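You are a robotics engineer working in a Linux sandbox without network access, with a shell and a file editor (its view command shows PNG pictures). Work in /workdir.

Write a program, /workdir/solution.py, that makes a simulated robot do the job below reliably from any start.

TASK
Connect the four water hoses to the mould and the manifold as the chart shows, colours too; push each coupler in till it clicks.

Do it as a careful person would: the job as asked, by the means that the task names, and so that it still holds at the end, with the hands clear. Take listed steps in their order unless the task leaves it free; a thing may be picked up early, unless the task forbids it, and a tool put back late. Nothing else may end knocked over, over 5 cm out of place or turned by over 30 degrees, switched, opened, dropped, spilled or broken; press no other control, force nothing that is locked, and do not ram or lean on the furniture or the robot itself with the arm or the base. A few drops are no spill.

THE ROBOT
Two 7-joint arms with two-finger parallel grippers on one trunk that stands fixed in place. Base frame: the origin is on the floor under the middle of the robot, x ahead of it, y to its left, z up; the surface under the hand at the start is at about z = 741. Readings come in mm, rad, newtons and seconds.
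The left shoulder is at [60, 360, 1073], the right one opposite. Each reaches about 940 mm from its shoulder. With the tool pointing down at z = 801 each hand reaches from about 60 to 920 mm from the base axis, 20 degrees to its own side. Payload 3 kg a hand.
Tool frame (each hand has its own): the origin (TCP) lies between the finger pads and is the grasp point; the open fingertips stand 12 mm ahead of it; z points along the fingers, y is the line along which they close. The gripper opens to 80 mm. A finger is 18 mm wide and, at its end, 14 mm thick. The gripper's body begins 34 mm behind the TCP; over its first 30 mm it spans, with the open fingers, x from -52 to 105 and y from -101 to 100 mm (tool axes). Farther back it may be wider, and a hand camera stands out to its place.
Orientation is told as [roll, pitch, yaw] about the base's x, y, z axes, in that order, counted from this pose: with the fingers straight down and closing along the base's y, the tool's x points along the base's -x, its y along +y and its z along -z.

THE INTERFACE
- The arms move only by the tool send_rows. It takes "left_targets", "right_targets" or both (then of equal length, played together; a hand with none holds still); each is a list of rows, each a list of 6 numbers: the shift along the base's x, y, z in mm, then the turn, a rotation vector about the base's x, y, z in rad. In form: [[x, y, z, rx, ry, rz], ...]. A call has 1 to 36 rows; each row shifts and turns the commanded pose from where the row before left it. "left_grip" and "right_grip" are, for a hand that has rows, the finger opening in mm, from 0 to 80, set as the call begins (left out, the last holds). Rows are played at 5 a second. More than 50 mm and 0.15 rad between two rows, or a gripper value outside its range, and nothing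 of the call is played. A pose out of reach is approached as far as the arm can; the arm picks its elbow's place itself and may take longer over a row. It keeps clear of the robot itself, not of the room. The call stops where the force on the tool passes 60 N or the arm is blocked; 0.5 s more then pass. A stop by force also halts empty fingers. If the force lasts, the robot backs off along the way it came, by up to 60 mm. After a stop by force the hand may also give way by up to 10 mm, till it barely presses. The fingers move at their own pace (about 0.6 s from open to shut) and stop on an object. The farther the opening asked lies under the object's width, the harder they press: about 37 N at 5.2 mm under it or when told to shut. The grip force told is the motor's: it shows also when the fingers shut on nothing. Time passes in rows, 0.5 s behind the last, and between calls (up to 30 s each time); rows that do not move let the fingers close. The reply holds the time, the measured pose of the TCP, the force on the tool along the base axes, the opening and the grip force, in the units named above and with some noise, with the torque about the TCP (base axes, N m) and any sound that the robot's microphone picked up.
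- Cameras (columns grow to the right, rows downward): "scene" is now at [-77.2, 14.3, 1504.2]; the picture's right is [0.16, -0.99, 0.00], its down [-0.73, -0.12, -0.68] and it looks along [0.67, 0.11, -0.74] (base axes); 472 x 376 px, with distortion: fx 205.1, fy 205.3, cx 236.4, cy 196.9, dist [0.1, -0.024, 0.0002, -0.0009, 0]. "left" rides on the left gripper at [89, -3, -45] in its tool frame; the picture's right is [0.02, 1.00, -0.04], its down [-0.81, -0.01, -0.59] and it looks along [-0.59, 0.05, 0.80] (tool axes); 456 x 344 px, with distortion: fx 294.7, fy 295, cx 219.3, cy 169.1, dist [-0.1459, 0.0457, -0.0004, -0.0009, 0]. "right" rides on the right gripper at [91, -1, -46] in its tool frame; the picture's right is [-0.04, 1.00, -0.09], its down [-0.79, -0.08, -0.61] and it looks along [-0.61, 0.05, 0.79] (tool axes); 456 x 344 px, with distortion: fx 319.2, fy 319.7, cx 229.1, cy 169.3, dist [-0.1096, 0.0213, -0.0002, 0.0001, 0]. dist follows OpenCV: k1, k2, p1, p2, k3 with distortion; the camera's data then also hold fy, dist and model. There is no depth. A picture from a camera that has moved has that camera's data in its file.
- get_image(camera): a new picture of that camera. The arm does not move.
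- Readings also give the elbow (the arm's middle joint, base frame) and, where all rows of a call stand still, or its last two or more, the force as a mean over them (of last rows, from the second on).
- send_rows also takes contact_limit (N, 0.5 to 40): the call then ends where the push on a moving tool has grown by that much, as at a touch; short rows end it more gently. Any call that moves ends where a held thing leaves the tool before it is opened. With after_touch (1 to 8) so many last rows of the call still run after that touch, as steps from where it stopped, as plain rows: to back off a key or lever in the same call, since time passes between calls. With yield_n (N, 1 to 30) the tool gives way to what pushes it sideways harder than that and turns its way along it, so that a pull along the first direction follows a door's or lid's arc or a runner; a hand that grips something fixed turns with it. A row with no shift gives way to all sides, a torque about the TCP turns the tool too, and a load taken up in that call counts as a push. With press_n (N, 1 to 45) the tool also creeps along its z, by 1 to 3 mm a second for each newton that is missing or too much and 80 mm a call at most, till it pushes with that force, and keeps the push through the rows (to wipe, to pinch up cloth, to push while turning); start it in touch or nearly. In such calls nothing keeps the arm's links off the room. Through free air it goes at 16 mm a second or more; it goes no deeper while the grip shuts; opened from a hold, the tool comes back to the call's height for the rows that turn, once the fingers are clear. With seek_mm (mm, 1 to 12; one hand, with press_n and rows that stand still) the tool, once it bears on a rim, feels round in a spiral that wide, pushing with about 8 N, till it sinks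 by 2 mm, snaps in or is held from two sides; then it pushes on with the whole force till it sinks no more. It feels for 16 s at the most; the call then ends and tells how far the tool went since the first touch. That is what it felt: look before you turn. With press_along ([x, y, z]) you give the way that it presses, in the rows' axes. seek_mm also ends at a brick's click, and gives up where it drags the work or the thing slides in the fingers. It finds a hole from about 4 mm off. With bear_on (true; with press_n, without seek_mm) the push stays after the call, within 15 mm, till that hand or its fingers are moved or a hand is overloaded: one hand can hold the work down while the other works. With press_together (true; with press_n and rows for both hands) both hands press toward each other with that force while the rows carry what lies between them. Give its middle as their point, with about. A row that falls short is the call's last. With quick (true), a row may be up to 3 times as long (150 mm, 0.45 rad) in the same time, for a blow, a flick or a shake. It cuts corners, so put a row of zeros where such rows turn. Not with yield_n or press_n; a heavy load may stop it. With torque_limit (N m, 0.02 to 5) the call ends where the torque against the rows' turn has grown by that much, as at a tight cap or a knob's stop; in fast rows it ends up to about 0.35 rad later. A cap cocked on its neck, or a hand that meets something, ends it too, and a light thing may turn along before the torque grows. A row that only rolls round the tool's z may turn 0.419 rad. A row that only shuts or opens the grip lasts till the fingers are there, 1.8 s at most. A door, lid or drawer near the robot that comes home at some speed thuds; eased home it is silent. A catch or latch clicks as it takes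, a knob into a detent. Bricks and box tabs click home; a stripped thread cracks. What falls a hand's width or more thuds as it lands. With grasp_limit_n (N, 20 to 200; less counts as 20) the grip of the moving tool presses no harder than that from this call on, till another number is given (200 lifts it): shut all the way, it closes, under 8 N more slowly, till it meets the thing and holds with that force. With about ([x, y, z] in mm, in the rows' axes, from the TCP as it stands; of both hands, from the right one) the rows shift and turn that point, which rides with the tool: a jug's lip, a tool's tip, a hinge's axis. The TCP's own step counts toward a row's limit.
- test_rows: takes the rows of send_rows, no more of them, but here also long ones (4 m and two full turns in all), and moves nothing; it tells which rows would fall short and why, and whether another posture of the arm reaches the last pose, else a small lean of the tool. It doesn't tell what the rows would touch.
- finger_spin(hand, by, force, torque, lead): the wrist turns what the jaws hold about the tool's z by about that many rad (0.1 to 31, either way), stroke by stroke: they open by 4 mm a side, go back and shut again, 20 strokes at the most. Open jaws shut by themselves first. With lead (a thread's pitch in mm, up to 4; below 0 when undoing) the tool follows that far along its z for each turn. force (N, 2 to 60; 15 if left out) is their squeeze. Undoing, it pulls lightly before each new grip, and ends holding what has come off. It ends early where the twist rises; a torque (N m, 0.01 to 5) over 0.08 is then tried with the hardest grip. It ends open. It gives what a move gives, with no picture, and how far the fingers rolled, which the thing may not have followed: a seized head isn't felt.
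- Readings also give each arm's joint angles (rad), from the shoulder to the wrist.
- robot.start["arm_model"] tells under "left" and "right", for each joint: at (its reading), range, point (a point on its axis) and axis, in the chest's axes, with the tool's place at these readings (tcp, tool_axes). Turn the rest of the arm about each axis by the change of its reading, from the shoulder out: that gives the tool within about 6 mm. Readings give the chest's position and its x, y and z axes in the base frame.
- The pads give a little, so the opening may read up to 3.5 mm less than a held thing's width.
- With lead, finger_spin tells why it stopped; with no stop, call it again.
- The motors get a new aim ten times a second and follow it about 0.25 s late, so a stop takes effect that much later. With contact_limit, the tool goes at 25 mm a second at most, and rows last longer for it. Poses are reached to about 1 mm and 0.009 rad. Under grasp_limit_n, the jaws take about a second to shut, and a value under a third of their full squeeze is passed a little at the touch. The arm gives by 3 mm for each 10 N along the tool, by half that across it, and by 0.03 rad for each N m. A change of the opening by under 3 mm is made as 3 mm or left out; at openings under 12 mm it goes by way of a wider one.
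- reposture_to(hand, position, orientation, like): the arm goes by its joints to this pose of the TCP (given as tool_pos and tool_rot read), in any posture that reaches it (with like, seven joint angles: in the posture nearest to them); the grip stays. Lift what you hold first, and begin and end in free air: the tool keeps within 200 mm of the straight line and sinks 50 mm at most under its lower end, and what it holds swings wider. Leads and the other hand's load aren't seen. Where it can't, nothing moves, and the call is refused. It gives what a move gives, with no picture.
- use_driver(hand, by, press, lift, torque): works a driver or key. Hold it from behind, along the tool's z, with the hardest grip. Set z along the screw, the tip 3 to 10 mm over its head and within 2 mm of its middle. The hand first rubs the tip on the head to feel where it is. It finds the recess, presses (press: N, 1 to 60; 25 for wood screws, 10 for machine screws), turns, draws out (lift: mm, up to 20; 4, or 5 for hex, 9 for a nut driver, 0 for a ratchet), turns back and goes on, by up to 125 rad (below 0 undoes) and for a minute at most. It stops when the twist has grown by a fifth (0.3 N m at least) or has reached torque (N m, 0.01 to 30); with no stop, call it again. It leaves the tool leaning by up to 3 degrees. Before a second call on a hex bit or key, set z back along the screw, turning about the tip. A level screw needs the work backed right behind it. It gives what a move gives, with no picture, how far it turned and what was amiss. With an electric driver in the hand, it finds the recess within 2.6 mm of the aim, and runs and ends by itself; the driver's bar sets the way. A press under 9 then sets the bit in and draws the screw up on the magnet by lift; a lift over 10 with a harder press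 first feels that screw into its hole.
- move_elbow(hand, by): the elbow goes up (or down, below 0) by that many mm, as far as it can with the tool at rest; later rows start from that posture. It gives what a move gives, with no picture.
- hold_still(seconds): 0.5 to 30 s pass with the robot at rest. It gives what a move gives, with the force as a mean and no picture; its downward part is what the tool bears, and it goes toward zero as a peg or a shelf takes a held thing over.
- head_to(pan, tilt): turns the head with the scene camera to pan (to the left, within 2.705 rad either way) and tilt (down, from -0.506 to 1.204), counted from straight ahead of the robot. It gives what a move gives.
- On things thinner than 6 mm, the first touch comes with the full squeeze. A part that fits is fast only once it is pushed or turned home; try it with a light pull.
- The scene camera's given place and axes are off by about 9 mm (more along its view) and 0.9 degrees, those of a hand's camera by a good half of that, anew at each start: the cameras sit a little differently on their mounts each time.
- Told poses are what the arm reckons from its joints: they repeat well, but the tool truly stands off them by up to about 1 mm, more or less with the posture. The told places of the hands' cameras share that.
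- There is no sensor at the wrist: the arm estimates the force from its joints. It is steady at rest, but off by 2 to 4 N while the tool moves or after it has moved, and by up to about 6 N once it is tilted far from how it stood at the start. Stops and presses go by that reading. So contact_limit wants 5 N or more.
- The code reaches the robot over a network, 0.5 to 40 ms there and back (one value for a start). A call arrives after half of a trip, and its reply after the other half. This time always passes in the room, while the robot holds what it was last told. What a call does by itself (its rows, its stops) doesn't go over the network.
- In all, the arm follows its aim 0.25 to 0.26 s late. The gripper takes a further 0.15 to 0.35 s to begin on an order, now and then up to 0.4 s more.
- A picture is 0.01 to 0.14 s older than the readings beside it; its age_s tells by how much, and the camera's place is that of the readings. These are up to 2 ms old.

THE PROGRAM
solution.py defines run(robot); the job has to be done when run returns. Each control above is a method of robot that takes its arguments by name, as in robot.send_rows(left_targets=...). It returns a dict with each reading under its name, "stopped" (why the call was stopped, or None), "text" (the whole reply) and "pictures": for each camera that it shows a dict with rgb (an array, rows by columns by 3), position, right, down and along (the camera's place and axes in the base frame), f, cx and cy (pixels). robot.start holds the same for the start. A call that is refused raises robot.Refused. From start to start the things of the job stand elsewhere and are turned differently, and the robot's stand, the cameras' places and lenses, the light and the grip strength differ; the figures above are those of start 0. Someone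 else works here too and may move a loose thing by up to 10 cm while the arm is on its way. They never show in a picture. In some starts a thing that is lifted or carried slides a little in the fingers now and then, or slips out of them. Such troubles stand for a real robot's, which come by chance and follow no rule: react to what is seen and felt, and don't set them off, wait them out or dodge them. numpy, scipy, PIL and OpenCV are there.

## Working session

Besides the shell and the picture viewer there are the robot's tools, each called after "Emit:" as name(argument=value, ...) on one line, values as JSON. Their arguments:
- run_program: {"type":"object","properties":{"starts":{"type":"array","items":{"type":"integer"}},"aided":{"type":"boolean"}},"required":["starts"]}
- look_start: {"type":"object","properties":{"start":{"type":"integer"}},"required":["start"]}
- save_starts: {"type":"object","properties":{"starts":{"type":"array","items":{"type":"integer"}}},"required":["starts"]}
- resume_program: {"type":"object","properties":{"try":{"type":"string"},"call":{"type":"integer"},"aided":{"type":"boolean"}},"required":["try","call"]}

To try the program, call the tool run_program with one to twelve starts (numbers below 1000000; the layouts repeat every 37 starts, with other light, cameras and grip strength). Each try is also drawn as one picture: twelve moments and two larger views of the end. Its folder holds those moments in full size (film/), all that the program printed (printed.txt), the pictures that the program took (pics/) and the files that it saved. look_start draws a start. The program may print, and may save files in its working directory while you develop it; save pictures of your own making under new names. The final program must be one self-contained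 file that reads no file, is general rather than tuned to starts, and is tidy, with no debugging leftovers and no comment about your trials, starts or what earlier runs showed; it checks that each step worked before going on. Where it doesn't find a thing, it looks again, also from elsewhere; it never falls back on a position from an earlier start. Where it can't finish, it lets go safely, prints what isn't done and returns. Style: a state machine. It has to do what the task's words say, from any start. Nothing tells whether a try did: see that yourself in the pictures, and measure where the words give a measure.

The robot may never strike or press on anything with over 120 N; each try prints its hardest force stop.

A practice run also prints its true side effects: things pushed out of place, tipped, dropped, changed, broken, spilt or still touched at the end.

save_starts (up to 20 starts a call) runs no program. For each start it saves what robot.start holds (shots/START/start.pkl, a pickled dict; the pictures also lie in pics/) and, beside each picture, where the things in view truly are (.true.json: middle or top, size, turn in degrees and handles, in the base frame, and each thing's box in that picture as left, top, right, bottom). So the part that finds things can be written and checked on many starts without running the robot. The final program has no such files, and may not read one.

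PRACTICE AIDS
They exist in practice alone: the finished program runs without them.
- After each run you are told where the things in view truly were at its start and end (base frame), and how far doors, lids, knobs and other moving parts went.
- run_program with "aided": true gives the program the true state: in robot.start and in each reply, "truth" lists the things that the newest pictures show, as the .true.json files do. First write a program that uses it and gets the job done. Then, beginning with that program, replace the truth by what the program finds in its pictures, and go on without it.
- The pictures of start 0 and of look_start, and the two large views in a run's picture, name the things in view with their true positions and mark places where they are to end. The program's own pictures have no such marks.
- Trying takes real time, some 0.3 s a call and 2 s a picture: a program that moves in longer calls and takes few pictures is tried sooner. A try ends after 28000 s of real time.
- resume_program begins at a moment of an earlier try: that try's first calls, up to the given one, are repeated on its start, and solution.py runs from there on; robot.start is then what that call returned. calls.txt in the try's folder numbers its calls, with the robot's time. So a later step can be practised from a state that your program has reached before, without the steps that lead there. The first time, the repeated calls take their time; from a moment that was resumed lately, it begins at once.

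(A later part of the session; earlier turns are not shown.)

```bash
cd /workdir && cat src/58_chain.py src/60_plan.py
```

```text
# ---------------------------------------------------------------- how a hose follows the hand
# A hose is taken as a springy chain seen from above: a row of nodes x + iy in the
# station's frame, the first and the last of them its couplers.

NODES, MIDDLE, LEG_STEPS = 15, 7, 16
BENDING, COUPLER_DRAG, HELD_DRAG = 1e7, 390.0, 1e6      # counted in the drag of 1 mm of hose on the bench
KEPT_BEND = {"black": 2.3, "blue": 0.7, "red": 0.7}     # the bend that a hose tends to, against the one it lies in


def link_angles(chains):
    return np.unwrap(np.angle(np.diff(chains)))


def relaxed_angles(chains, colour):
    """The links' angles, from the first on, where nothing strains the hose: it has a set bend in its middle."""
    angles = link_angles(chains)
    bend = np.clip(KEPT_BEND[colour] * (angles[..., -1:] - angles[..., :1]), -np.pi, np.pi)
    return bend * ndtr(np.linspace(-3.6, 3.6, NODES - 1))


def stepped(corners):
    """Rows of values at the corners of ways, as steps by rows."""
    return np.concatenate([np.linspace(start, end, LEG_STEPS + 1)[1:] for start, end in zip(corners.T, corners.T[1:])])


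def slide(chains, colour, aims):
    """The chains at first and after each step; aims has each step's places of the held nodes, NaN for the others."""
    lengths, angles, relaxed = np.abs(np.diff(chains)), link_angles(chains), relaxed_angles(chains, colour)
    bends = np.diff(np.eye(NODES + 1)[2:], axis=0)
    spring = BENDING / lengths.mean() * bends.T @ bends
    held = ~np.isnan(aims[0])
    drag = np.where(held, HELD_DRAG, np.r_[COUPLER_DRAG, [lengths.mean()] * (NODES - 2), COUPLER_DRAG])

    history, slip = [chains], np.ones(chains.shape)
    slope = np.empty((len(chains), NODES, NODES + 1), complex)
    slope[..., :2] = 1, 1j
    for aim in aims:
        rest = np.where(held, aim, chains)
        for _ in range(4):
            slope[..., 2:] = np.tri(NODES, NODES - 1, -1) * (1j * np.diff(chains))[:, None]
            pull = (slope.conj() * (drag / np.maximum(slip, 0.3))[..., None]).swapaxes(1, 2)
            load = (pull @ (chains - rest)[..., None]).real + ((angles - relaxed) @ spring[2:])[..., None]
            change = np.linalg.solve((pull @ slope).real + spring, -load)[..., 0]
            change /= np.maximum(np.abs(change[:, 2:]).max(1, keepdims=True) / 0.3, 1)
            angles = angles + change[:, 2:]
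            chains = np.cumsum(np.c_[chains[:, 0] + change[:, :2] @ [1, 1j], lengths * np.exp(1j * angles)], axis=1)
            slip = np.abs(chains - rest)
        history.append(chains)
    return np.array(history)


# ---------------------------------------------------------------- choosing the next move

GRIP_BACK, GRIP_RISE, GRIP_OPENING = 4.0, 7.3, 29.0     # the TCP from a coupler's middle; the open fingers
LEANS = (25 * DEG, 33 * DEG)
CARRY_HEIGHT, LAY_HEIGHT = 95.0, 19.0
HOIST_HEIGHTS = np.array([45, 290, 290, 290, 215, 150, 60])     # up, across and down in an arc
STAGE_YS, ASIDE_YS = (-100, 320), [(-540, -460), (320, 400)]    # where hoisted hoses are laid
FREE_DEPTH = 130.0                  # from here to the front the hand may turn as it likes
ROOM = 7.0                          # that the hand keeps from fixed parts
GOOD_ENOUGH, FAIR, HOPELESS = 1.1, 2.5, 30.0        # costs of moves
SHIFT_COST, HOIST_COST = 0.4, 1.0
SHIFT_SAMPLES = 400
# Ways to a port: how deep they begin, how deep and how far aside they pass, the share of the turn made by then.
PLAIN_WAYS = [(FREE_DEPTH, FREE_DEPTH, 0, 1.0), (260, 260, 0, 0.5)]
ALL_WAYS = [(begin, depth, aside, share) for depth in (FREE_DEPTH, 190, 250, 310) for begin in {FREE_DEPTH, depth}
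            for aside in (0, -100, 100, -200, 200) for share in (0.0, 0.5, 1.0)]


def grip_on(arm, coupler, lean, near_heading):
    """The pose that grips a coupler, with the wrist turned as near to near_heading as may be."""
    point = coupler.centre - GRIP_BACK * direction(coupler.heading) + GRIP_RISE * UP
    return arm.facing(point, near_heading + wrap(coupler.heading - near_heading), lean + coupler.rise)


def pinch_on(arm, point, heading, lean, bench_z):
    """The pose that grips a hose at this point, the fingertips just clear of the bench."""
    lowest = bench_z + 0.5 + 12 * np.cos(lean) + 9 * abs(np.sin(lean))
    return arm.facing(at_height(point, max(point[2] + 1, lowest)), heading, lean)


@dataclass(eq=False)
class Hold:
    """A way to take a hose at a node of its chain: by a coupler, or else by a piece of the hose itself."""
    cost: float
    arm: Arm
    pose: Pose
    node: int
    coupler: Coupler = None
    piece: np.ndarray = None


@dataclass(eq=False)
class Move:
    """Take hold at grasp and follow route: to plug the coupler into port, or with no port to lay it down there."""
    cost: float
    planner: "Planner"
    hold: Hold
    grasp: Pose
    route: list
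    port: int = None

    @property
    def poses(self):
        """The hand's whole way, from high over the grasp to where it lets go."""
        if self.port is None:
            end = self.route[-1].at(at_height(self.route[-1].point, self.planner.station.bench_z + LAY_HEIGHT))
        else:
            end = self.planner.plug_pose(self.hold, self.port)
        return [self.grasp.shifted(200 * UP), self.grasp, *self.route, end]


def best_moves(planners, shifts_made):
    """Moves, the best first; the more shifts were made in a row, the less another is wanted."""
    first, *others = sorted(planners, key=Planner.place_in_line)
    shift_cost = SHIFT_COST * (1 + shifts_made)
    moves = list(first.plugs())
    yield from ranked(move for move in moves if move.cost < GOOD_ENOUGH)
    moves = [move for move in moves if move.cost >= GOOD_ENOUGH] + list(first.relayings(shift_cost))
    yield from ranked(move for move in moves if move.cost < FAIR)
    moves = [move for move in moves if move.cost >= FAIR]
    for other in others:
        moves += other.moves_out_of_turn(first, shift_cost)
    yield from ranked(moves)


def ranked(moves):
    """The passable moves, the cheapest first, and only a few for each hold."""
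    holds = []
    for move in sorted(moves, key=lambda move: move.cost):
        if move.cost < HOPELESS and holds.count(move.hold) < 3 and move.planner.is_passable(move):
            holds.append(move.hold)
            yield move


def gaps_to(targets, places):
    """How far each of the places is from the nearest target."""
    tree = KDTree(np.c_[targets.real, targets.imag])
    return tree.query(np.stack([places.real, places.imag], axis=-1))[0]


class Planner:
    """Weighs the moves for one hose that is to join two ports, the left one first."""

    def __init__(self, hose, ports, others, station, seated, arms, failures, chance):
        self.hose, self.ports, self.station, self.seated = hose, ports, station, seated
        self.arms, self.failures, self.chance = arms, failures, chance
        self.nodes = np.r_[[hose.couplers[0].centre], resampled(hose.path, NODES - 2), [hose.couplers[1].centre]]
        self.chain = station.flat(self.nodes)
        self.is_free_u = hose.colour == "black" and hose.anchor is None
        self.obstacles = np.concatenate([np.zeros(0)] + [station.flat(other.outline()) for other in others])
        self.loose_ends = np.array([station.flat(coupler.centre) for other in others for coupler in other.in_sight])

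    def place_in_line(self):
        """A begun hose comes before the others, then blue, red and the black ones from right to left."""
        return self.hose.anchor is None, COLOURS.index(self.hose.colour), self.chain.imag.mean()

    def moves_out_of_turn(self, first, base_cost):
        """Moves for this hose while the first in line cannot go on; they cost less if it lies in that one's way."""
        ys = self.chain.imag
        in_the_way = gaps_to(self.chain, first.chain).min() < 50 or (first.is_free_u and np.abs(ys).min() < 220)
        if in_the_way and self.bend_holds():
            return self.hoists(base_cost + 1.5, ASIDE_YS[int(ys.mean() > 0)], to_plug=False)
        return [replace(move, cost=move.cost + (2 if in_the_way and not self.is_free_u else 6))
                for move in [*self.plugs(), *self.relayings(base_cost)]]

    # ---- what the hand needs

    def room(self, arm, pose, opening=GRIP_OPENING, also_seated=()):
        return self.station.room(arm.outline(pose, opening), [*self.seated, *also_seated])

    def leeway(self, pose, own=()):
        """How far the open fingers keep from the other hoses, and from these points of the hose itself."""
        offsets = np.r_[self.obstacles, own] - self.station.flat(pose.point)
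        offsets = offsets * np.exp(1j * (self.station.heading - pose.yaw))
        outside = np.maximum(np.abs(offsets.real) - 12, np.abs(offsets.imag) - GRIP_OPENING / 2 - 14)
        return outside.min(initial=99) - HOSE_RADIUS

    def is_passable(self, move):
        """Whether the hand gets along the route; the first lift is made higher if that helps."""
        if all(map(move.hold.arm.within_reach, move.route)):
            for lift in (45.0, 115.0):
                move.route[0] = move.grasp.shifted(lift * UP)
                if all(self.room(move.hold.arm, pose, 20) > ROOM - 2 for pose in poses_along(move.route, 15, 0.15)):
                    return True
        return False

    def way_back(self, trail):
        """Poses that lead back along the trail till there is free bench under the hand."""
        for count in range(len(trail) - 1, 0, -1):
            for pose in poses_along([trail[count], trail[count - 1]], 15, 0.3):
                if FREE_DEPTH - 5 < -self.station.flat(pose.point).real < BENCH_DEPTH - 35 and self.leeway(pose) > 12:
                    return trail[count:-1][::-1] + [pose]
        return trail[:-1][::-1]

    # ---- where the hose can be taken

    def hold_cost(self, arm, pose, node):
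        """How poor a hold this is; None if it is none."""
        far_parts = self.hose.outline(beyond=70, from_share=node / (NODES - 1))
        leeway = self.leeway(pose, self.station.flat(far_parts))
        failures = sum(np.linalg.norm(pose.point - point) < 15 for point in self.failures)
        if leeway > -2 and failures < 2 and arm.within_reach(pose) and self.room(arm, pose) > ROOM:
            return 0.4 * ramp(leeway, 6, -2) + failures + np.linalg.norm(pose.point - arm.shoulder) / 4000
        return None

    def coupler_holds(self):
        for (node, coupler), arm in itertools.product(zip((0, NODES - 1), self.hose.couplers), self.arms):
            for lean in LEANS if coupler in self.hose.in_sight else ():
                pose = grip_on(arm, coupler, lean, 0.0)
                cost = self.hold_cost(arm, pose, node)
                if cost is not None:
                    yield Hold(cost, arm, pose, node, coupler=coupler)
                    break

    def hose_holds(self, nodes, leans, deepest):
        for node, arm, side in itertools.product(nodes, self.arms, (0, np.pi)):
            point = self.nodes[node]
            piece = resampled(self.nodes[node - 1:node + 2], 9)[2:-2]
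            along = heading_of(piece[-1] - piece[0]) + side
            for skew, lean in itertools.product((0, 25, -25), leans):
                pose = pinch_on(arm, point, along + skew * DEG, lean * DEG, self.station.bench_z)
                cost = self.hold_cost(arm, pose, node) if -self.chain[node].real < deepest else None
                if cost is not None:
                    cost += 0.25 + 0.03 * min(node, NODES - 1 - node) + abs(skew) / 80 + abs(lean) / 80
                    yield Hold(cost, arm, pose, node, piece=piece)
                    break

    def bend_holds(self):
        return [hold for leans in ((0, 15, -15), (30,)) if self.is_free_u
                for hold in self.hose_holds(range(MIDDLE - 1, MIDDLE + 2), leans, BENCH_DEPTH + 35)]

    # ---- what comes of a move

    def pairing(self, chain, anchor):
        """(port, turn) for the first and the last coupler that leave the hose in a plain arc, with least turning."""
        first_angle, *_, last_angle = link_angles(chain)
        options = []
        for (first, last), bend in ((self.ports, np.pi), (self.ports[::-1], -np.pi)):
            for whole_turns in (-1, 0, 1) if anchor is None else (0,) if anchor == last else ():
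                turn = wrap(-last_angle) + 2 * np.pi * whole_turns
                options.append(((first, turn + last_angle - first_angle - bend), (last, turn)))
        return min(options, key=lambda ends: sum(turn ** 2 for _, turn in ends))

    def awkwardness(self, chain, anchor):
        """How hard it would be to take the chain's first coupler and plug it in."""
        station = self.station
        port, turn = self.pairing(chain, anchor)[0]
        couplers = Coupler("", station.spot(chain[0], HEX_FLAT), station.heading - turn), station.seated_coupler(port)
        grips = {arm: [grip_on(arm, coupler, LEANS[0], coupler.heading) for coupler in couplers] for arm in self.arms}
        served = any(all(map(arm.within_reach, grips[arm])) and arm.can_face(couplers[0].heading) for arm in grips)
        arm, grip = self.arms[0], grips[self.arms[0]][0]
        margin = min(10 + 0.2 * np.abs(self.chain[[0, -1]] - chain[0]).min(), 30)
        tightest = min(self.room(arm, grip, also_seated=[anchor]) - ROOM, self.leeway(grip, chain[4:]) + 2)
        cost = ((not served) + ramp(tightest, margin, 0) + ramp(tightest, 0, -40) + 2 * ramp(abs(turn), 2.4, 4.4)
                + 2 * ramp(-chain[0].real, BENCH_DEPTH - 15 - margin, BENCH_DEPTH + 10))
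        return cost * (1.5 if anchor is None else 3)

    def risks(self, history, held):
        """For each chain, the cost of what may go amiss on its way."""
        ends, ys = history[..., [0, -1]], self.station.port_ys
        depth, steps = -ends.real, np.diff(ends, axis=0)
        doubt = np.minimum(0.1 * np.cumsum(np.abs(steps), axis=0), 50)
        over_edge = ramp((depth[1:] + doubt).max(0) - np.maximum(depth[0] + 3, BENCH_DEPTH - 35), 0, 50)
        port_gap = np.where((ends.imag > ys.min() - 55) & (ends.imag < ys.max() + 70), np.minimum(depth, 40), 40)
        into_ports = ramp(port_gap[0] - port_gap.min(0), 5, 40)
        towed = np.maximum((steps * np.exp(-1j * np.angle(history[1:, :, [1, -2]] - ends[1:]))).real, 0).sum(0)
        pushed = np.abs(steps).sum(0) - towed
        over_hoses = (np.abs(steps) * (gaps_to(self.obstacles, ends[1:]) < 15)).sum(0)
        trailing = np.abs(held[:, None] - [0, NODES - 1]) > 3
        angles = link_angles(history[1:])
        curl = np.ptp(angles, axis=2)
        strain = np.abs(np.diff(angles - relaxed_angles(history[0], self.hose.colour)))
        kink = (ramp(strain.max((0, 2)), 32 * DEG, 66 * DEG)
                + 2 * ramp(curl.max(0) - np.maximum(curl[0], 215 * DEG), 0, 100 * DEG))
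        overhang = ramp(-history[-1].real.min(1), BENCH_DEPTH, BENCH_DEPTH + 100)
        crowding = 0.5 * ramp(gaps_to(self.loose_ends, history[-1]).min(1), 50, 25)
        of_ends = 5 * over_edge + into_ports + towed / 2000 + pushed / 200 + over_hoses / 100
        return (of_ends * trailing).sum(1) + 2 * kink + overhang + crowding + HOPELESS * self.overstretched(history, held)

    def overstretched(self, history, held):
        if self.hose.anchor is None:
            return False
        pull = np.abs(history[:, np.arange(len(held)), held] - self.chain[-2])
        length = np.cumsum(np.abs(np.diff(self.chain))[-2::-1])[::-1][held]
        return pull.max(0) > np.maximum(length - 35, pull[0] + 3)

    def follow(self, chains, held, places, turns=None):
        """The history of chains whose held nodes are led through places; with turns, the first link turns so."""
        aims = np.full((LEG_STEPS * (places.shape[1] - 1), *chains.shape), np.nan, complex)
        aims[:, np.arange(len(chains)), held] = stepped(places)
        if turns is not None:
            aims[..., 1] = aims[..., 0] + (chains[:, 1] - chains[:, 0]) * np.exp(1j * stepped(turns))
        if self.hose.anchor is not None:
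            aims[..., -2:] = self.chain[-2:]
        return slide(chains, self.hose.colour, aims)

    def plug_ways(self, chains, ways):
        """For each chain, (cost, port, places, turns) of each of the ways to plug its first coupler in."""
        ports, places, turns = [], [], []
        for chain in chains:
            port, turn = self.pairing(chain, self.hose.anchor)[0]
            start, mouth = chain[0], 1j * self.station.port_ys[port]
            for begin, depth, aside, share in ways:
                ports.append(port)
                places.append([start, complex(min(start.real, -begin), start.imag), mouth + complex(-depth, aside),
                               mouth - FREE_DEPTH, mouth - HEX_FRONT])
                turns.append(turn * np.array([0, 0, share, 1, 1]))
        places, turns, held = np.array(places), np.array(turns), np.zeros(len(ports), int)
        history = self.follow(np.repeat(chains, len(ways), axis=0), held, places, turns)
        costs = self.risks(history, held) + np.hypot(np.abs(np.diff(places)), 60 * np.diff(turns)).sum(1) / 3000
        if self.hose.anchor is None:
            costs += [self.awkwardness(chain[::-1], port) for chain, port in zip(history[-1], ports)]
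        options = list(zip(costs, ports, places[:, :-1], turns[:, :-1]))
        return [options[first:first + len(ways)] for first in range(0, len(options), len(ways))]

    # ---- the moves

    def moves(self, cost, hold, places, turns, port=None, heights=CARRY_HEIGHT):
        """The move that leads a hold through the places with these turns, if the wrist allows it."""
        arm, heading = hold.arm, wrap(hold.arm.heading(hold.pose))
        for start in (heading, heading + 2 * np.pi * arm.side):
            if all(map(arm.can_face, start + turns)):
                grasp = arm.facing(hold.pose.point, start, hold.pose.pitch)
                route = [arm.facing(self.station.spot(place, height), start + turn, grasp.pitch)
                         for place, turn, height in np.broadcast(places, turns, heights)]
                return [Move(cost + hold.cost, self, hold, grasp, route, port)]
        return []

    def plugs(self):
        """Moves that plug a coupler in."""
        for node, holds in itertools.groupby(self.coupler_holds(), key=lambda hold: hold.node):
            options = self.plug_ways([self.chain[::-1] if node else self.chain], ALL_WAYS)[0]
            for hold, (cost, port, places, turns) in itertools.product(holds, options):
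                if hold.arm.within_reach(self.plug_pose(hold, port)):
                    stretch = np.linalg.norm(self.station.ports[port] - hold.arm.shoulder)
                    yield from self.moves(cost + stretch / 4000, hold, places, turns, port)

    def plug_pose(self, hold, port):
        return grip_on(hold.arm, self.station.seated_coupler(port, gap=-12), hold.pose.pitch, self.station.heading)

    def relayings(self, base_cost):
        """Moves that lay the hose elsewhere, weighed by how well it could be plugged in from there."""
        return [*self.shifts(base_cost), *self.hoists(base_cost, STAGE_YS, to_plug=True)]

    def hoists(self, base_cost, ys, to_plug):
        """Moves that lift a U-shaped hose clear by its bend, set its couplers down between ys and lay it out."""
        holds = self.bend_holds()
        if not holds:
            return
        angles = relaxed_angles(self.chain, self.hose.colour)
        shape = np.cumsum(np.r_[0, np.abs(np.diff(self.chain)) * np.exp(1j * np.pi * angles / abs(angles[-1]))])
        shape -= shape[[0, -1]].mean()
        shape *= -abs(shape[MIDDLE]) / shape[MIDDLE]
        landings = -np.arange(70, 200, 25) + 1j * np.arange(*ys, 20)[:, None]
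        results = landings.reshape(-1, 1, 1) + np.exp(1j * DEG * np.arange(-75, 91, 15))[:, None] * shape
        results = results[-results.real.min(2) < BENCH_DEPTH - 5]
        ends, gaps = results[:, [0, -1]], gaps_to(self.obstacles, results)
        splayed = -ends.real.mean(1) + 0.85 * np.ptp(ends.real, axis=1)
        costs = (base_cost + 3 * ramp(splayed, BENCH_DEPTH - 45, BENCH_DEPTH)
                 + ramp(gaps[:, [0, -1]].min(1), 55, 10) + 0.5 * ramp(gaps.min(1), 30, 5)
                 + (self.prospects(results) if to_plug else ramp(gaps.min(1), 150, 0) + np.ptp(ends.real, axis=1) / 300))
        for hold in holds:
            node, start = hold.node, self.chain[hold.node]
            entry = complex(np.clip(start.real, -190, -FREE_DEPTH), start.imag)
            for cost, result in zip(costs, results):
                landing, goal = result[[0, -1]].mean(), result[node]
                turn = np.angle((result[node + 1] - result[node - 1]) / (self.chain[node + 1] - self.chain[node - 1]))
                places = [start, entry, complex(min(landing.real, -FREE_DEPTH), landing.imag), landing, landing,
                          0.3 * landing + 0.7 * goal, goal]
                yield from self.moves(cost + 0.5 * abs(node - MIDDLE), hold, places, turn * (np.arange(7) > 1),
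                                      heights=HOIST_HEIGHTS)

    def shifts(self, base_cost):
        """Moves that tow the hose over the bench."""
        nodes = range(2, NODES - 2 if self.hose.anchor is None else MIDDLE + 2)
        holds = list(self.hose_holds(nodes, (0, 15, -15, 30), BENCH_DEPTH - 10))
        holds += list(self.coupler_holds()) * (1 + len(holds) // 3)
        if not holds:
            return
        holds = self.chance.choice(holds, SHIFT_SAMPLES)
        held = np.array([hold.node for hold in holds])
        places = np.array([self.shift_places(self.chain[node]) for node in held])
        history = self.follow(np.tile(self.chain, (len(holds), 1)), held, places)
        angles = link_angles(history)[:, np.arange(len(holds)), np.minimum(held, NODES - 2)]
        turns = (np.unwrap(angles, axis=0) - angles[0])[::LEG_STEPS].T * [0, 0, 1, 1]
        results = self.follow(history[-1], held, np.full((len(holds), 2), np.nan))[-1]
        prospects = self.prospects(results)
        if self.is_free_u and not self.bend_holds():
            bends = results[:, MIDDLE]
            hoisting = HOIST_COST + 2 * ramp(-bends.real, 150, 90) + 2 * ramp(gaps_to(self.obstacles, bends), 60, 30)
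            prospects = np.minimum(prospects, hoisting)
        costs = (base_cost + self.risks(history, held) + np.abs(np.diff(places)).sum(1) / 3000
                 + ramp(np.abs(results - history[-1]).max(1), 8, 50) + prospects)
        for cost, hold, way, turning in zip(costs, holds, places, turns):
            if abs(way[-1] - way[0]) > 30:
                yield from self.moves(cost, hold, way, turning)

    def shift_places(self, start):
        """The corners of a random way from start to the free bench."""
        ys = [start.imag, *self.station.port_ys[list(self.ports)]]
        goal = complex(-self.chance.uniform(FREE_DEPTH, BENCH_DEPTH - 35),
                       np.clip(self.chance.uniform(min(ys) - 300, max(ys) + 300), *BENCH_SIDES))
        detours = np.maximum(self.chance.uniform(-200, 200, 2), 0)
        entry = complex(max(min(start.real, -FREE_DEPTH - detours[0]), 45 - BENCH_DEPTH), start.imag)
        middle = (entry + goal) / 2
        return [start, entry, complex(min(middle.real, -FREE_DEPTH - detours[1]), middle.imag), goal]

    def prospects(self, chains):
        """For each chain, the cost of going on from there."""
        if self.hose.anchor is not None:
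            return np.array([self.awkwardness(chain, self.hose.anchor) for chain in chains])
        either_end = np.r_[chains, chains[:, ::-1]]
        costs = [self.awkwardness(chain, None) + min(cost for cost, *_ in options)
                 for chain, options in zip(either_end, self.plug_ways(either_end, PLAIN_WAYS))]
        return np.reshape(costs, (2, -1)).min(0)
```

```bash
cd /workdir && cat src/40_ports.py src/45_chart.py src/50_coupler.py src/55_survey.py
```

```text
# ---------------------------------------------------------------- ports

def find_port_row(picture):
    """Rough places of six brass sockets in an evenly spaced row, from left to right, or None."""
    blobs = blob_centres(cv2.morphologyEx(picture.maps["brass"], cv2.MORPH_CLOSE, np.ones((3, 3))), 20)
    if len(blobs) < 6:
        return None
    points = picture.on_level(blobs, ROUGH_BENCH_Z + PORT_HEIGHT)
    best, best_miss = None, 7.0
    for left, right in itertools.permutations(points, 2):
        span = left - right
        if span[1] > abs(span[0]) and abs(np.linalg.norm(span) / (5 * PORT_SPACING) - 1) < 0.18:
            row = np.linspace(left, right, 6)
            miss = np.linalg.norm(row[:, None] - points, axis=2).min(1).max()
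            if miss < best_miss:
                best, best_miss = row, miss
    return best


def find_sockets(picture, middle, left, half_width):
    """Brass rings round a hole in the upright plane through middle, the clearest first."""
    columns, rows = np.arange(-half_width - 9, half_width + 9.1, 0.5), np.arange(-27, 27.1, 0.5)
    grid = plane_grid(middle, left, UP, columns, rows)
    brass = picture.sample(picture.maps["brass"], grid) * picture.shows(grid)
    shine = brass * picture.sample(picture.grey, grid)
    radius = np.hypot(*np.meshgrid(*[np.arange(-9, 9.1, 0.5)] * 2))
    ring, hole = (radius > 6) & (radius < 8.6), radius < 4
    score = mean_under(brass, ring) * (1 - mean_under(shine, hole) / (mean_under(shine, ring) + 1))
    return [grid[row + 18, column + 18] for row, column in peaks(score, 0.4, 50)]


def locate_hole(picture, guess, left):
    """The pixel of a port's centre, about which its face is symmetric, or None."""
    sockets = find_sockets(picture, guess, left, 16) if picture.shows(guess, 8) else []
    if not sockets:
        return None
    angles = np.arange(32) * np.pi / 16
    rings = np.arange(3, 7.1, 0.4)[:, None, None] * (np.outer(np.cos(angles), left) + np.outer(np.sin(angles), UP))

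    def colours(shift):
        pixels = picture.project(sockets[0] + shift[0] * left + shift[1] * UP + rings)
        return np.stack([ndimage.map_coordinates(picture.rgb[..., k], [pixels[..., 1], pixels[..., 0]], order=1,
                                                 output=float) for k in range(3)], -1)

    def asymmetry(shift):
        seen = colours(shift)
        return (seen[:, :16] - seen[:, 16:]).ravel()

    fit = least_squares(asymmetry, np.zeros(2), loss="soft_l1", f_scale=8, max_nfev=25)
    contrast = colours(fit.x).mean(1).std(0).mean() + 1
    if np.sqrt(np.mean(fit.fun ** 2)) > 0.7 * contrast or np.linalg.norm(fit.x) > 4:
        return None
    return picture.project(sockets[0] + fit.x[0] * left + fit.x[1] * UP)


def adjust(points, sightings, arms):
    """Fit the ports' places and the cameras' mount errors to (picture, port index, pixel) sightings."""
    spread = np.tile([5.0, 5.0, 5.0, 0.01, 0.01, 0.01], len(arms))
    count = len(spread)

    def misses(x):
        for arm, error in zip(arms, x[:count].reshape(-1, 6)):
            arm.mount_error = error.copy()
        places = x[count:].reshape(-1, 3)
        seen = [picture.project(places[index]) - pixel for picture, index, pixel in sightings]
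        off_row = Station(places).local(places)[:, [0, 2]] - [0, PORT_HEIGHT]
        return np.r_[np.ravel(seen) / 0.25, x[:count] / spread, (places - points).ravel() / 30, off_row.ravel() / 0.3]

    start = np.r_[np.ravel([arm.mount_error for arm in arms]), points.ravel()]
    fit = least_squares(misses, start, loss="soft_l1", f_scale=1.5, max_nfev=30,
                        x_scale=np.r_[spread, np.full(points.size, 5.0)])
    pixel_misses = np.linalg.norm(misses(fit.x)[:2 * len(sightings)].reshape(-1, 2), axis=1) * 0.25
    return fit.x[count:].reshape(-1, 3), pixel_misses


def label_colour(picture, port, left):
    """'blue' or 'red' if such a label is over the port, else None."""
    patch = plane_grid(port + LABEL_RISE * UP, left, UP, np.arange(-22, 23), np.arange(-5, 6))
    share = {colour: picture.sample(picture.maps[colour], patch).mean() for colour in ("blue", "red")}
    colour = max(share, key=share.get)
    return colour if share[colour] > 0.25 else None


class Station:
    """The ports, and their frame: x into the mould, y to the left, z up from the bench."""

    def __init__(self, ports):
        self.ports = ports
        self.left = unit(at_height(np.linspace(1, -1, 6) @ ports[:6], 0.0))
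        self.inward = np.cross(self.left, UP)
        self.heading = heading_of(self.inward)
        self.axes = np.array([self.inward, self.left, UP])
        self.origin = ports[:6].mean(0) - PORT_HEIGHT * UP
        self.port_ys = self.local(ports)[:, 1]

    @property
    def bench_z(self):
        return self.origin[2]

    def local(self, points):
        return (np.asarray(points, float) - self.origin) @ self.axes.T

    def world(self, points):
        return self.origin + np.asarray(points, float) @ self.axes

    def flat(self, points):
        """Points as seen from above: x + iy."""
        return self.local(points) @ [1, 1j, 0]

    def spot(self, place, height):
        return self.world([place.real, place.imag, height])

    def seated_coupler(self, port, colour="", gap=0.0):
        """A coupler in the port, gap mm short of its seat."""
        return Coupler(colour, self.ports[port] - (HEX_FRONT + gap) * self.inward, self.heading)

    def boxes(self, seated=()):
        """The mould, the manifold, its feed pipes and the ports, each as its local x, y and z ranges."""
        mould, manifold = self.port_ys[:6], self.port_ys[6:]
        boxes = [((8, 128), (mould.min() - 48, mould.max() + 48), (0, 120)),
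                 ((8, 96), (manifold.min() - 32, manifold.max() + 32), (0, 84))]
        boxes += [((40, 136), (y - 10, y + 10), (0, 132)) for y in manifold]
        boxes += [((-48 if port in seated else 0, 20), (y - 10, y + 10), (42, 62))
                  for port, y in enumerate(self.port_ys)]
        return np.array(boxes, float)

    def cover(self, picture, seated):
        """1 where these parts hide the bench in the picture."""
        return picture.cover([self.world(box_corners(*box)) for box in self.boxes(seated) + [-2, 2]])

    def room(self, points, seated):
        """How far the points keep from these parts, from what lies under them and from the chart behind."""
        boxes = np.r_[self.boxes(seated), [((CHART_DEPTH, 999), (-CHART_SPAN, CHART_SPAN), (0, 290))]]
        boxes[:, 2, 0] = -99
        local = self.local(points).reshape(-1, 1, 3)
        return np.maximum(boxes[..., 0] - local, local - boxes[..., 1]).max(2).min()


# ---------------------------------------------------------------- chart

def find_chart_dots(picture):
    """The chart's row of eight dots from left to right, in space but at any scale, or None."""
    blobs = blob_centres(picture.maps["brass"], 12)
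    if len(blobs) < 8:
        return None
    rays = picture.rays(blobs)
    best, best_miss = None, 0.12
    for left, right in itertools.permutations(rays, 2):
        along = (rays - left) @ (right - left) / np.sum((right - left) ** 2)
        on_line = (np.abs(rays @ unit(np.cross(left, right))) < 0.007) & (along > -0.01) & (along < 1.01)
        if on_line.sum() != 8 or left[1] < right[1]:
            continue
        row = rays[on_line][np.argsort(along[on_line])]
        # The mould's six dots are evenly spaced, which tells how the chart is turned.
        equations = np.concatenate([np.cross(ray, np.eye(3)) @ np.c_[np.eye(3), k * np.eye(3)]
                                    for k, ray in enumerate(row[:6])])
        first, pitch = np.linalg.svd(equations)[2][-1].reshape(2, 3)
        first, pitch = np.array([first, pitch]) * 400 / (first @ row[0])
        places = [np.linalg.lstsq(np.c_[ray, -pitch], first, rcond=None)[0][1] for ray in row]
        miss = np.abs(places[:6] - np.arange(6)).max()
        if miss < best_miss and places[7] < 11:
            best, best_miss = picture.centre + first + np.outer(places, pitch), miss
    return best


def read_chart(picture):
    """The chart's arcs as (colour, port, port), or None; ports 6 and 7 are supply and return."""
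    dots = find_chart_dots(picture)
    if dots is None:
        return None
    across = (dots[5] - dots[0]) / 5
    places = (dots - dots[0]) @ across / (across @ across)
    forward = unit(np.cross(across, UP)) * np.linalg.norm(across)
    depths, leans = (v.reshape(-1, 1) for v in np.meshgrid(np.arange(0.5, 3.3, 0.035), np.arange(0, 31, 3) * DEG))
    down = (np.cos(leans) * np.cross(unit(across), forward) + np.sin(leans) * forward)[:, None]
    angles = np.linspace(0.2, np.pi - 0.2, 40)
    light = np.log(cv2.GaussianBlur(picture.rgb, (0, 0), 0.6))

    def along_arcs(a, b, outward):
        drop = 0.12 + (depths + outward) * np.sin(angles)
        run = (places[a] + places[b]) / 2 - ((places[b] - places[a]) / 2 + outward) * np.cos(angles)
        return picture.sample(light, dots[0] + run[:, None] * across + drop[..., None] * down)

    drawn = {}
    for a, b in itertools.combinations(range(8), 2):
        ink = np.minimum(along_arcs(a, b, -0.17), along_arcs(a, b, 0.17)) - along_arcs(a, b, 0.0)
        tint = (ink[..., 0] - ink[..., 2]) / np.maximum(ink.max(2), 0.05)
        for colour, fits in zip(COLOURS, (tint > 0.25, tint < -0.25, np.abs(tint) <= 0.25)):
            drawn[colour, a, b] = (ramp(ink[..., 1], 0.1, 0.3) * fits).mean(1).max()

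    clearest = sorted(drawn, key=drawn.get, reverse=True)[:20]
    circuits = [links for links in itertools.combinations(clearest, 4)
                if len({port for link in links for port in link[1:]}) == 8]
    circuit = max(circuits, key=lambda links: sum(map(drawn.get, links)), default=None)
    return sorted(circuit) if circuit and min(map(drawn.get, circuit)) > 0.8 else None


# ---------------------------------------------------------------- couplers

@dataclass(eq=False)
class Coupler:
    """A coupler's middle, the heading and rise of its spigot, its roll and its size."""
    colour: str
    centre: np.ndarray
    heading: float
    rise: float = 0.0
    roll: float = 0.0
    scale: float = 1.0

    # Ferrule, collar, band, nut and spigot: number of sides, 1 for brass, profile as (along, radius).
    PARTS = ((12, 0, ((TAIL, 5.3), (HEX_REAR, 5.3))),
             (6, 1, ((HEX_REAR, 8.0), (BAND_REAR, 9.8))),
             (6, 0, ((BAND_REAR, 10.4), (BAND_FRONT, 10.4))),
             (6, 1, ((BAND_FRONT, 9.8), (HEX_FRONT - 0.9, 9.8), (HEX_FRONT, 8.9))),
             (16, 1, ((HEX_FRONT, 4.3), (TIP - 1, 4.3), (TIP, 3.3))))

    @property
    def axes(self):
        return Rotation.from_euler("xyz", [self.roll, -self.rise, self.heading]).as_matrix()

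    def point(self, along):
        return self.centre + self.scale * np.multiply.outer(along, self.axes[:, 0])

    def carried(self, start, end):
        """Where it comes to be when the hand takes it from one pose to another."""
        turn = end.axes @ start.axes.T
        roll, dip, heading = Rotation.from_matrix(turn @ self.axes).as_euler("xyz")
        return replace(self, centre=end.point + turn @ (self.centre - start.point), heading=heading, rise=-dip,
                       roll=roll)

    def varied(self, change):
        """Changed by (forward, leftward, up, heading, rise, roll, scale)."""
        shift = change[0] * direction(self.heading) + change[1] * direction(self.heading + np.pi / 2) + change[2] * UP
        return Coupler(self.colour, self.centre + shift, *(change[3:] + [self.heading, self.rise, self.roll, self.scale]))

    def brass(self, picture, pixels, blur):
        """How much of its brass is to be seen at the picture's pixels."""
        axes = self.axes * self.scale
        viewer = (picture.centre - self.centre) @ axes[:, 0]
        image = np.zeros(len(pixels))
        far_first = sorted(self.PARTS, key=lambda part: -max(part[2][0][0] - viewer, viewer - part[2][-1][0]))
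        for sides, brass, profile in far_first:
            angles = np.arange(sides * len(profile)) * 2 * np.pi / sides
            along, radius = np.repeat(profile, sides, axis=0).T
            corners = np.c_[along, radius * np.cos(angles), radius * np.sin(angles)]
            edges = ConvexHull(picture.project(self.centre + corners @ axes.T), qhull_options="QJ").equations
            inside = ramp((edges[:, :2] @ pixels.T + edges[:, 2:]).max(0), 1.6 * blur, -1.6 * blur)
            image += inside * (brass - image)
        return image


def coupler_view(picture, coupler, blur, play):
    """(picture, pixels, brass seen) round a coupler that may be play mm off, without fingers and other things."""
    outline = coupler.centre + box_corners((TAIL, TIP + 16), (-22, 22), (-14, 14)) @ coupler.axes.T
    near = picture.cover([outline]) > 0.5
    own = np.zeros(near.shape, bool)
    own[near] = coupler.brass(picture, np.argwhere(near)[:, ::-1], 1.0) > 0.5
    reach = play * picture.focal[0] / np.linalg.norm(coupler.centre - picture.centre)
    other_brass = ndimage.binary_opening((picture.maps["brass"] > 0.5) & ~widened(own, reach), iterations=2)
    hoses = sum(picture.maps[colour] for colour in ("red", "blue") if colour != coupler.colour)
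    usable = near & (picture.finger_cover() + hoses < 0.5) & ~widened(other_brass, reach + 2 * blur)
    rows, columns = np.argwhere(usable[::2, ::2]).T * 2
    return picture, np.c_[columns, rows], cv2.GaussianBlur(picture.maps["brass"], (0, 0), blur)[rows, columns]


def fit_coupler(guess, pictures, spread):
    """Fit a coupler to pictures, with spread as the doubt in each of the guess's figures.

    Returns it with how well it matches the worst picture, from 0 to 1.
    """
    spread, change, coupler = np.asarray(spread, float), np.zeros(7), guess
    for blur, play in ((3.5, 4.5), (1.3, 2.0)):
        views = [coupler_view(picture, coupler, blur, play) for picture in pictures]

        def misses(x):
            trial = guess.varied(x * spread)
            return np.concatenate([x] + [trial.brass(picture, pixels, blur) - seen for picture, pixels, seen in views])

        change = least_squares(misses, change, max_nfev=12, ftol=1e-3).x
        coupler = guess.varied(change * spread)
    drawn = [(coupler.brass(picture, pixels, blur), seen) for picture, pixels, seen in views]
    return coupler, min(np.minimum(*pair).sum() / (np.maximum(*pair).sum() + 5) for pair in drawn)


def find_couplers(picture, z, hidden):
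    """(score, coupler) for the couplers that lie level at height z, outside the hidden pixels."""
    brass = picture.maps["brass"] * (1 - hidden)
    stride = max(1, round(1.6 * picture.focal[0] / (picture.centre[2] - z)))
    pixels = np.argwhere(brass[::stride, ::stride] > 0.6)[:, ::-1] * stride
    if len(pixels) == 0:
        return []
    centres = picture.on_level(pixels[::len(pixels) // 4000 + 1], z)
    headings = np.arange(48) * np.pi / 24

    def share(image, alongs, acrosses):
        offsets = box_corners(alongs, acrosses, [0])
        turned = np.concatenate([Rotation.from_euler("z", heading).apply(offsets) for heading in headings])
        return picture.sample(image, centres[:, None] + turned).reshape(len(centres), len(headings), -1).mean(2)

    shape = (0.3 * share(brass, (-3, 3, 9), (-6, 0, 6)) + 0.3 * share(brass, (14, 18, 22), (-2, 2))
             - 0.25 * share(brass, (15.5, 22), (-8.5, 8.5)) - 0.15 * share(brass, (-2, 7), (-13, 13))
             - 0.2 * share(brass, (-11, 30), (-2, 2)))
    scores = np.array([shape + 0.3 * share(picture.maps[colour], (-13, -9), (-5, 0, 5))
                       + 0.1 * share(picture.maps[colour], (-35, -40, -45), [0]) for colour in COLOURS])
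    found = []
    for place in np.argsort(-scores.max((0, 2))):
        colour, heading = np.unravel_index(scores[:, place].argmax(), (len(COLOURS), len(headings)))
        score = scores[colour, place, heading]
        if score > 0.55 and all(np.linalg.norm(centres[place] - other.centre) > 15 for _, other in found):
            found.append((score, Coupler(COLOURS[colour], centres[place], headings[heading])))
    return found


# ---------------------------------------------------------------- the bench

@dataclass(eq=False)
class Hose:
    """A hose with its path from the first coupler's tail to the second's."""
    path: np.ndarray
    couplers: list
    in_sight: list          # the couplers that were seen lying loose
    anchor: int = None      # the port in which the second coupler sits

    def __post_init__(self):
        self.path = resampled(self.path, round(length_of(self.path) / LINK) + 1)

    @property
    def colour(self):
        return self.couplers[0].colour

    def outline(self, beyond=-1.0, from_share=0.0):
        """Points within a hose's radius of its surface; only those so far beyond a share of its length."""
        count = len(self.path)
        kept = np.abs(np.arange(count) - from_share * (count - 1)) * LINK > beyond
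        body = np.r_[box_corners((HEX_REAR, -3, HEX_FRONT), (-6, 6), [0]), [(TIP - 4, 0, 0)]]
        return np.concatenate([self.path[kept]] + [coupler.centre + body @ coupler.axes.T
                                                   for coupler, keep in zip(self.couplers, kept[[0, -1]]) if keep])


def length_of(path):
    return np.linalg.norm(np.diff(path, axis=0), axis=1).sum()


def resampled(path, count):
    """So many evenly spaced points along the path."""
    along = np.r_[0, np.cumsum(np.linalg.norm(np.diff(path, axis=0), axis=1))]
    return np.stack([np.interp(np.linspace(0, along[-1], count), along, column) for column in path.T], axis=1)


def joined(one, other, length):
    """(misfit, path) of a hose of about this length that was traced from both its ends."""
    gaps = np.linalg.norm((one[:, None] - other)[..., :2], axis=2)
    lengths = LINK * np.add.outer(np.arange(len(one)), np.arange(len(other))) + gaps
    opposed = unit(np.gradient(one, axis=0)) @ unit(np.gradient(other, axis=0)).T
    misfit = gaps + 0.5 * np.abs(lengths - length) + 25 * (1 + opposed)
    first, second = np.unravel_index(misfit.argmin(), misfit.shape)
    return misfit.min(), np.r_[one[:first + 1], other[second::-1]]


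def prolonged(path, length):
    """The path, carried straight on till it is this long."""
    ahead = direction(heading_of(path[-1] - path[-4]))
    return np.r_[path, [path[-1] + max(length - length_of(path), 1.0) * ahead]]


def locate_hose(pictures, colour, piece, bench_z):
    """The shift that brings a short piece of hose to where the pictures show it, or None."""
    across = unit(np.cross(UP, piece[-1] - piece[0]))
    lowest = bench_z + HOSE_RADIUS - piece[:, 2].mean()
    shifts = plane_grid(np.zeros(3), across, UP, np.arange(-14, 15), np.arange(max(lowest, -30), 30)).reshape(-1, 3)
    score = np.min([picture.sample(cv2.GaussianBlur(picture.maps[colour], (0, 0), 3.5), piece + shifts[:, None]).mean(1)
                    for picture in pictures], axis=0)
    return shifts[score.argmax()] if score.max() > 0.5 else None


def seat_gap(pictures, station, port, colour):
    """How far a coupler of this colour stands out from its seat in the port, and how clearly it shows (0 to 1)."""
    gaps = np.arange(-3, 15, 0.25)
    top = station.ports[port] + 7.5 * UP - HEX_FRONT * station.inward
    picture = max(pictures, key=lambda picture: unit(picture.centre - top)[2])

    def share(name, rear, front):
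        strips = [plane_grid(top + aside * station.left, station.inward, -station.inward,
                             np.arange(rear, front, 0.5), gaps) for aside in (-5, 0, 5)]
        return np.mean([picture.sample(picture.maps[name], strip).mean(1) for strip in strips], axis=0)

    score = (share("brass", BAND_FRONT, BAND_FRONT + 10) + share(colour, BAND_REAR + 2, BAND_FRONT - 2)
             - share("brass", BAND_REAR + 2, BAND_FRONT - 2)) / 2
    return gaps[score > score.max() - 0.03].mean(), score.max()


class Bench:
    """The couplers and hoses that pictures taken from above show."""

    def __init__(self, pictures, station, seated):
        self.station, self.views, found = station, [], []
        for picture in pictures:
            hidden = np.maximum(station.cover(picture, seated), cv2.dilate(picture.finger_cover(), np.ones((15, 15))))
            clear = np.pad(1 - hidden[2:-2, 2:-2], 2)
            inks = {colour: cv2.GaussianBlur(picture.maps[colour], (0, 0), 1.3) for colour in COLOURS}
            self.views.append((picture, {colour: np.dstack([ink * clear, clear]) for colour, ink in inks.items()}))
            found += [(score - np.linalg.norm((coupler.centre - picture.centre)[:2]) / 1500, coupler)
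                      for score, coupler in find_couplers(picture, station.bench_z + HEX_FLAT, hidden)
                      if -BENCH_DEPTH - 40 < station.flat(coupler.centre).real < 2 * CHART_DEPTH]

        self.couplers = []
        for _, coupler in sorted(found, key=lambda entry: -entry[0]):
            known = [other.colour for other in self.couplers] + list(seated.values())
            if known.count(coupler.colour) < 2 * HOSES.count(coupler.colour) and not any(
                    self._same(coupler, other) for other in self.couplers):
                self.couplers.append(coupler)

    @staticmethod
    def _same(one, other):
        alike = one.colour == other.colour and abs(wrap(one.heading - other.heading)) < 20 * DEG
        return np.linalg.norm(one.centre - other.centre) < (17 if alike else 14)

    def ink(self, colour, points):
        """How well the pictures that see these points agree that a hose of this colour is there."""
        total = np.zeros((len(points), 2))
        for picture, layers in self.views:
            if np.linalg.norm((points[0] - picture.centre)[:2]) < 480:
                total += picture.sample(layers[colour], points[None])[0]
        return total[:, 0] / np.maximum(total[:, 1], 0.5)

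    def trace(self, coupler):
        """Follow a hose through space from its coupler as far as it is seen; points every LINK mm."""
        turns, climbs = (v.ravel() for v in np.meshgrid(np.arange(-24, 25, 4) * DEG, (0.0, -3.0, 3.0)))
        effort = 0.4 + 2.5 * turns ** 2 + 0.01 * np.abs(climbs)
        lowest = self.station.bench_z + HOSE_RADIUS
        paths, headings, scores = coupler.point(TAIL)[None, None], np.array([coupler.heading + np.pi]), np.zeros(1)
        best, best_score = None, -np.inf
        for count in range(int(1.1 * HOSE_LENGTHS[coupler.colour] / LINK)):
            parent, choice = np.divmod(np.arange(len(paths) * len(turns)), len(turns))
            ahead = headings[parent] + turns[choice]
            points = paths[parent, -1] + np.c_[LINK * np.cos(ahead), LINK * np.sin(ahead), climbs[choice]]
            points[:, 2] = np.maximum(points[:, 2], lowest)
            fresh = np.linalg.norm(paths[:, :-4] - paths[:, -1:], axis=2).min(1, initial=99) > 6
            total = (scores[parent] + self.ink(coupler.colour, points) * fresh[parent] - effort[choice]
                     - (points[:, 2] - lowest) / 1500)
            order = np.argsort(-total)[:2000]
            cells = np.c_[points[order] // 3, ahead[order] // (10 * DEG)]
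            kept = order[np.sort(np.unique(cells, axis=0, return_index=True)[1])[:250]]
            paths = np.concatenate([paths[parent[kept]], points[kept, None]], axis=1)
            headings, scores = ahead[kept], total[kept]
            if scores[0] > best_score or count < 4:
                best, best_score = paths[0], scores[0]
            elif scores[0] < best_score - 3:
                break
        return best

    def connected_hose(self, colour, ports):
        couplers = [self.station.seated_coupler(port, colour) for port in ports]
        return Hose(joined(*map(self.trace, couplers), HOSE_LENGTHS[colour])[1], couplers, [])

    def loose_hoses(self, colour, anchors, free_hoses):
        """The hoses of one colour: one from each of the anchor ports, and so many that lie free."""
        loose = [coupler for coupler in self.couplers if coupler.colour == colour]
        ports = {self.station.seated_coupler(port, colour): port for port in anchors}
        traces = {coupler: self.trace(coupler) for coupler in [*loose, *ports]}
        joins = {(one, other): joined(traces[one], traces[other], HOSE_LENGTHS[colour])
                 for one, other in itertools.permutations(traces, 2)}
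        count = len(anchors)
        padded = loose + [None] * (count + 2 * free_hoses - len(loose))
        pairings = [list(zip(order, ports)) + list(zip(order[count::2], order[count + 1::2]))
                    for order in itertools.permutations(padded)]
        for pair in min(pairings, key=lambda pairs: sum(joins[pair][0] if pair in joins else 70 for pair in pairs)):
            one, other = pair
            if pair in joins:
                path = joins[pair][1]
            elif one or other:
                other = one or other
                path = prolonged(traces[other], HOSE_LENGTHS[colour])[::-1]
                heading = heading_of(path[0] - path[1])
                one = Coupler(colour, path[0] - TAIL * direction(heading), heading)
            else:
                continue
            yield Hose(path, [one, other], [coupler for coupler in (one, other) if coupler in loose], ports.get(other))
```

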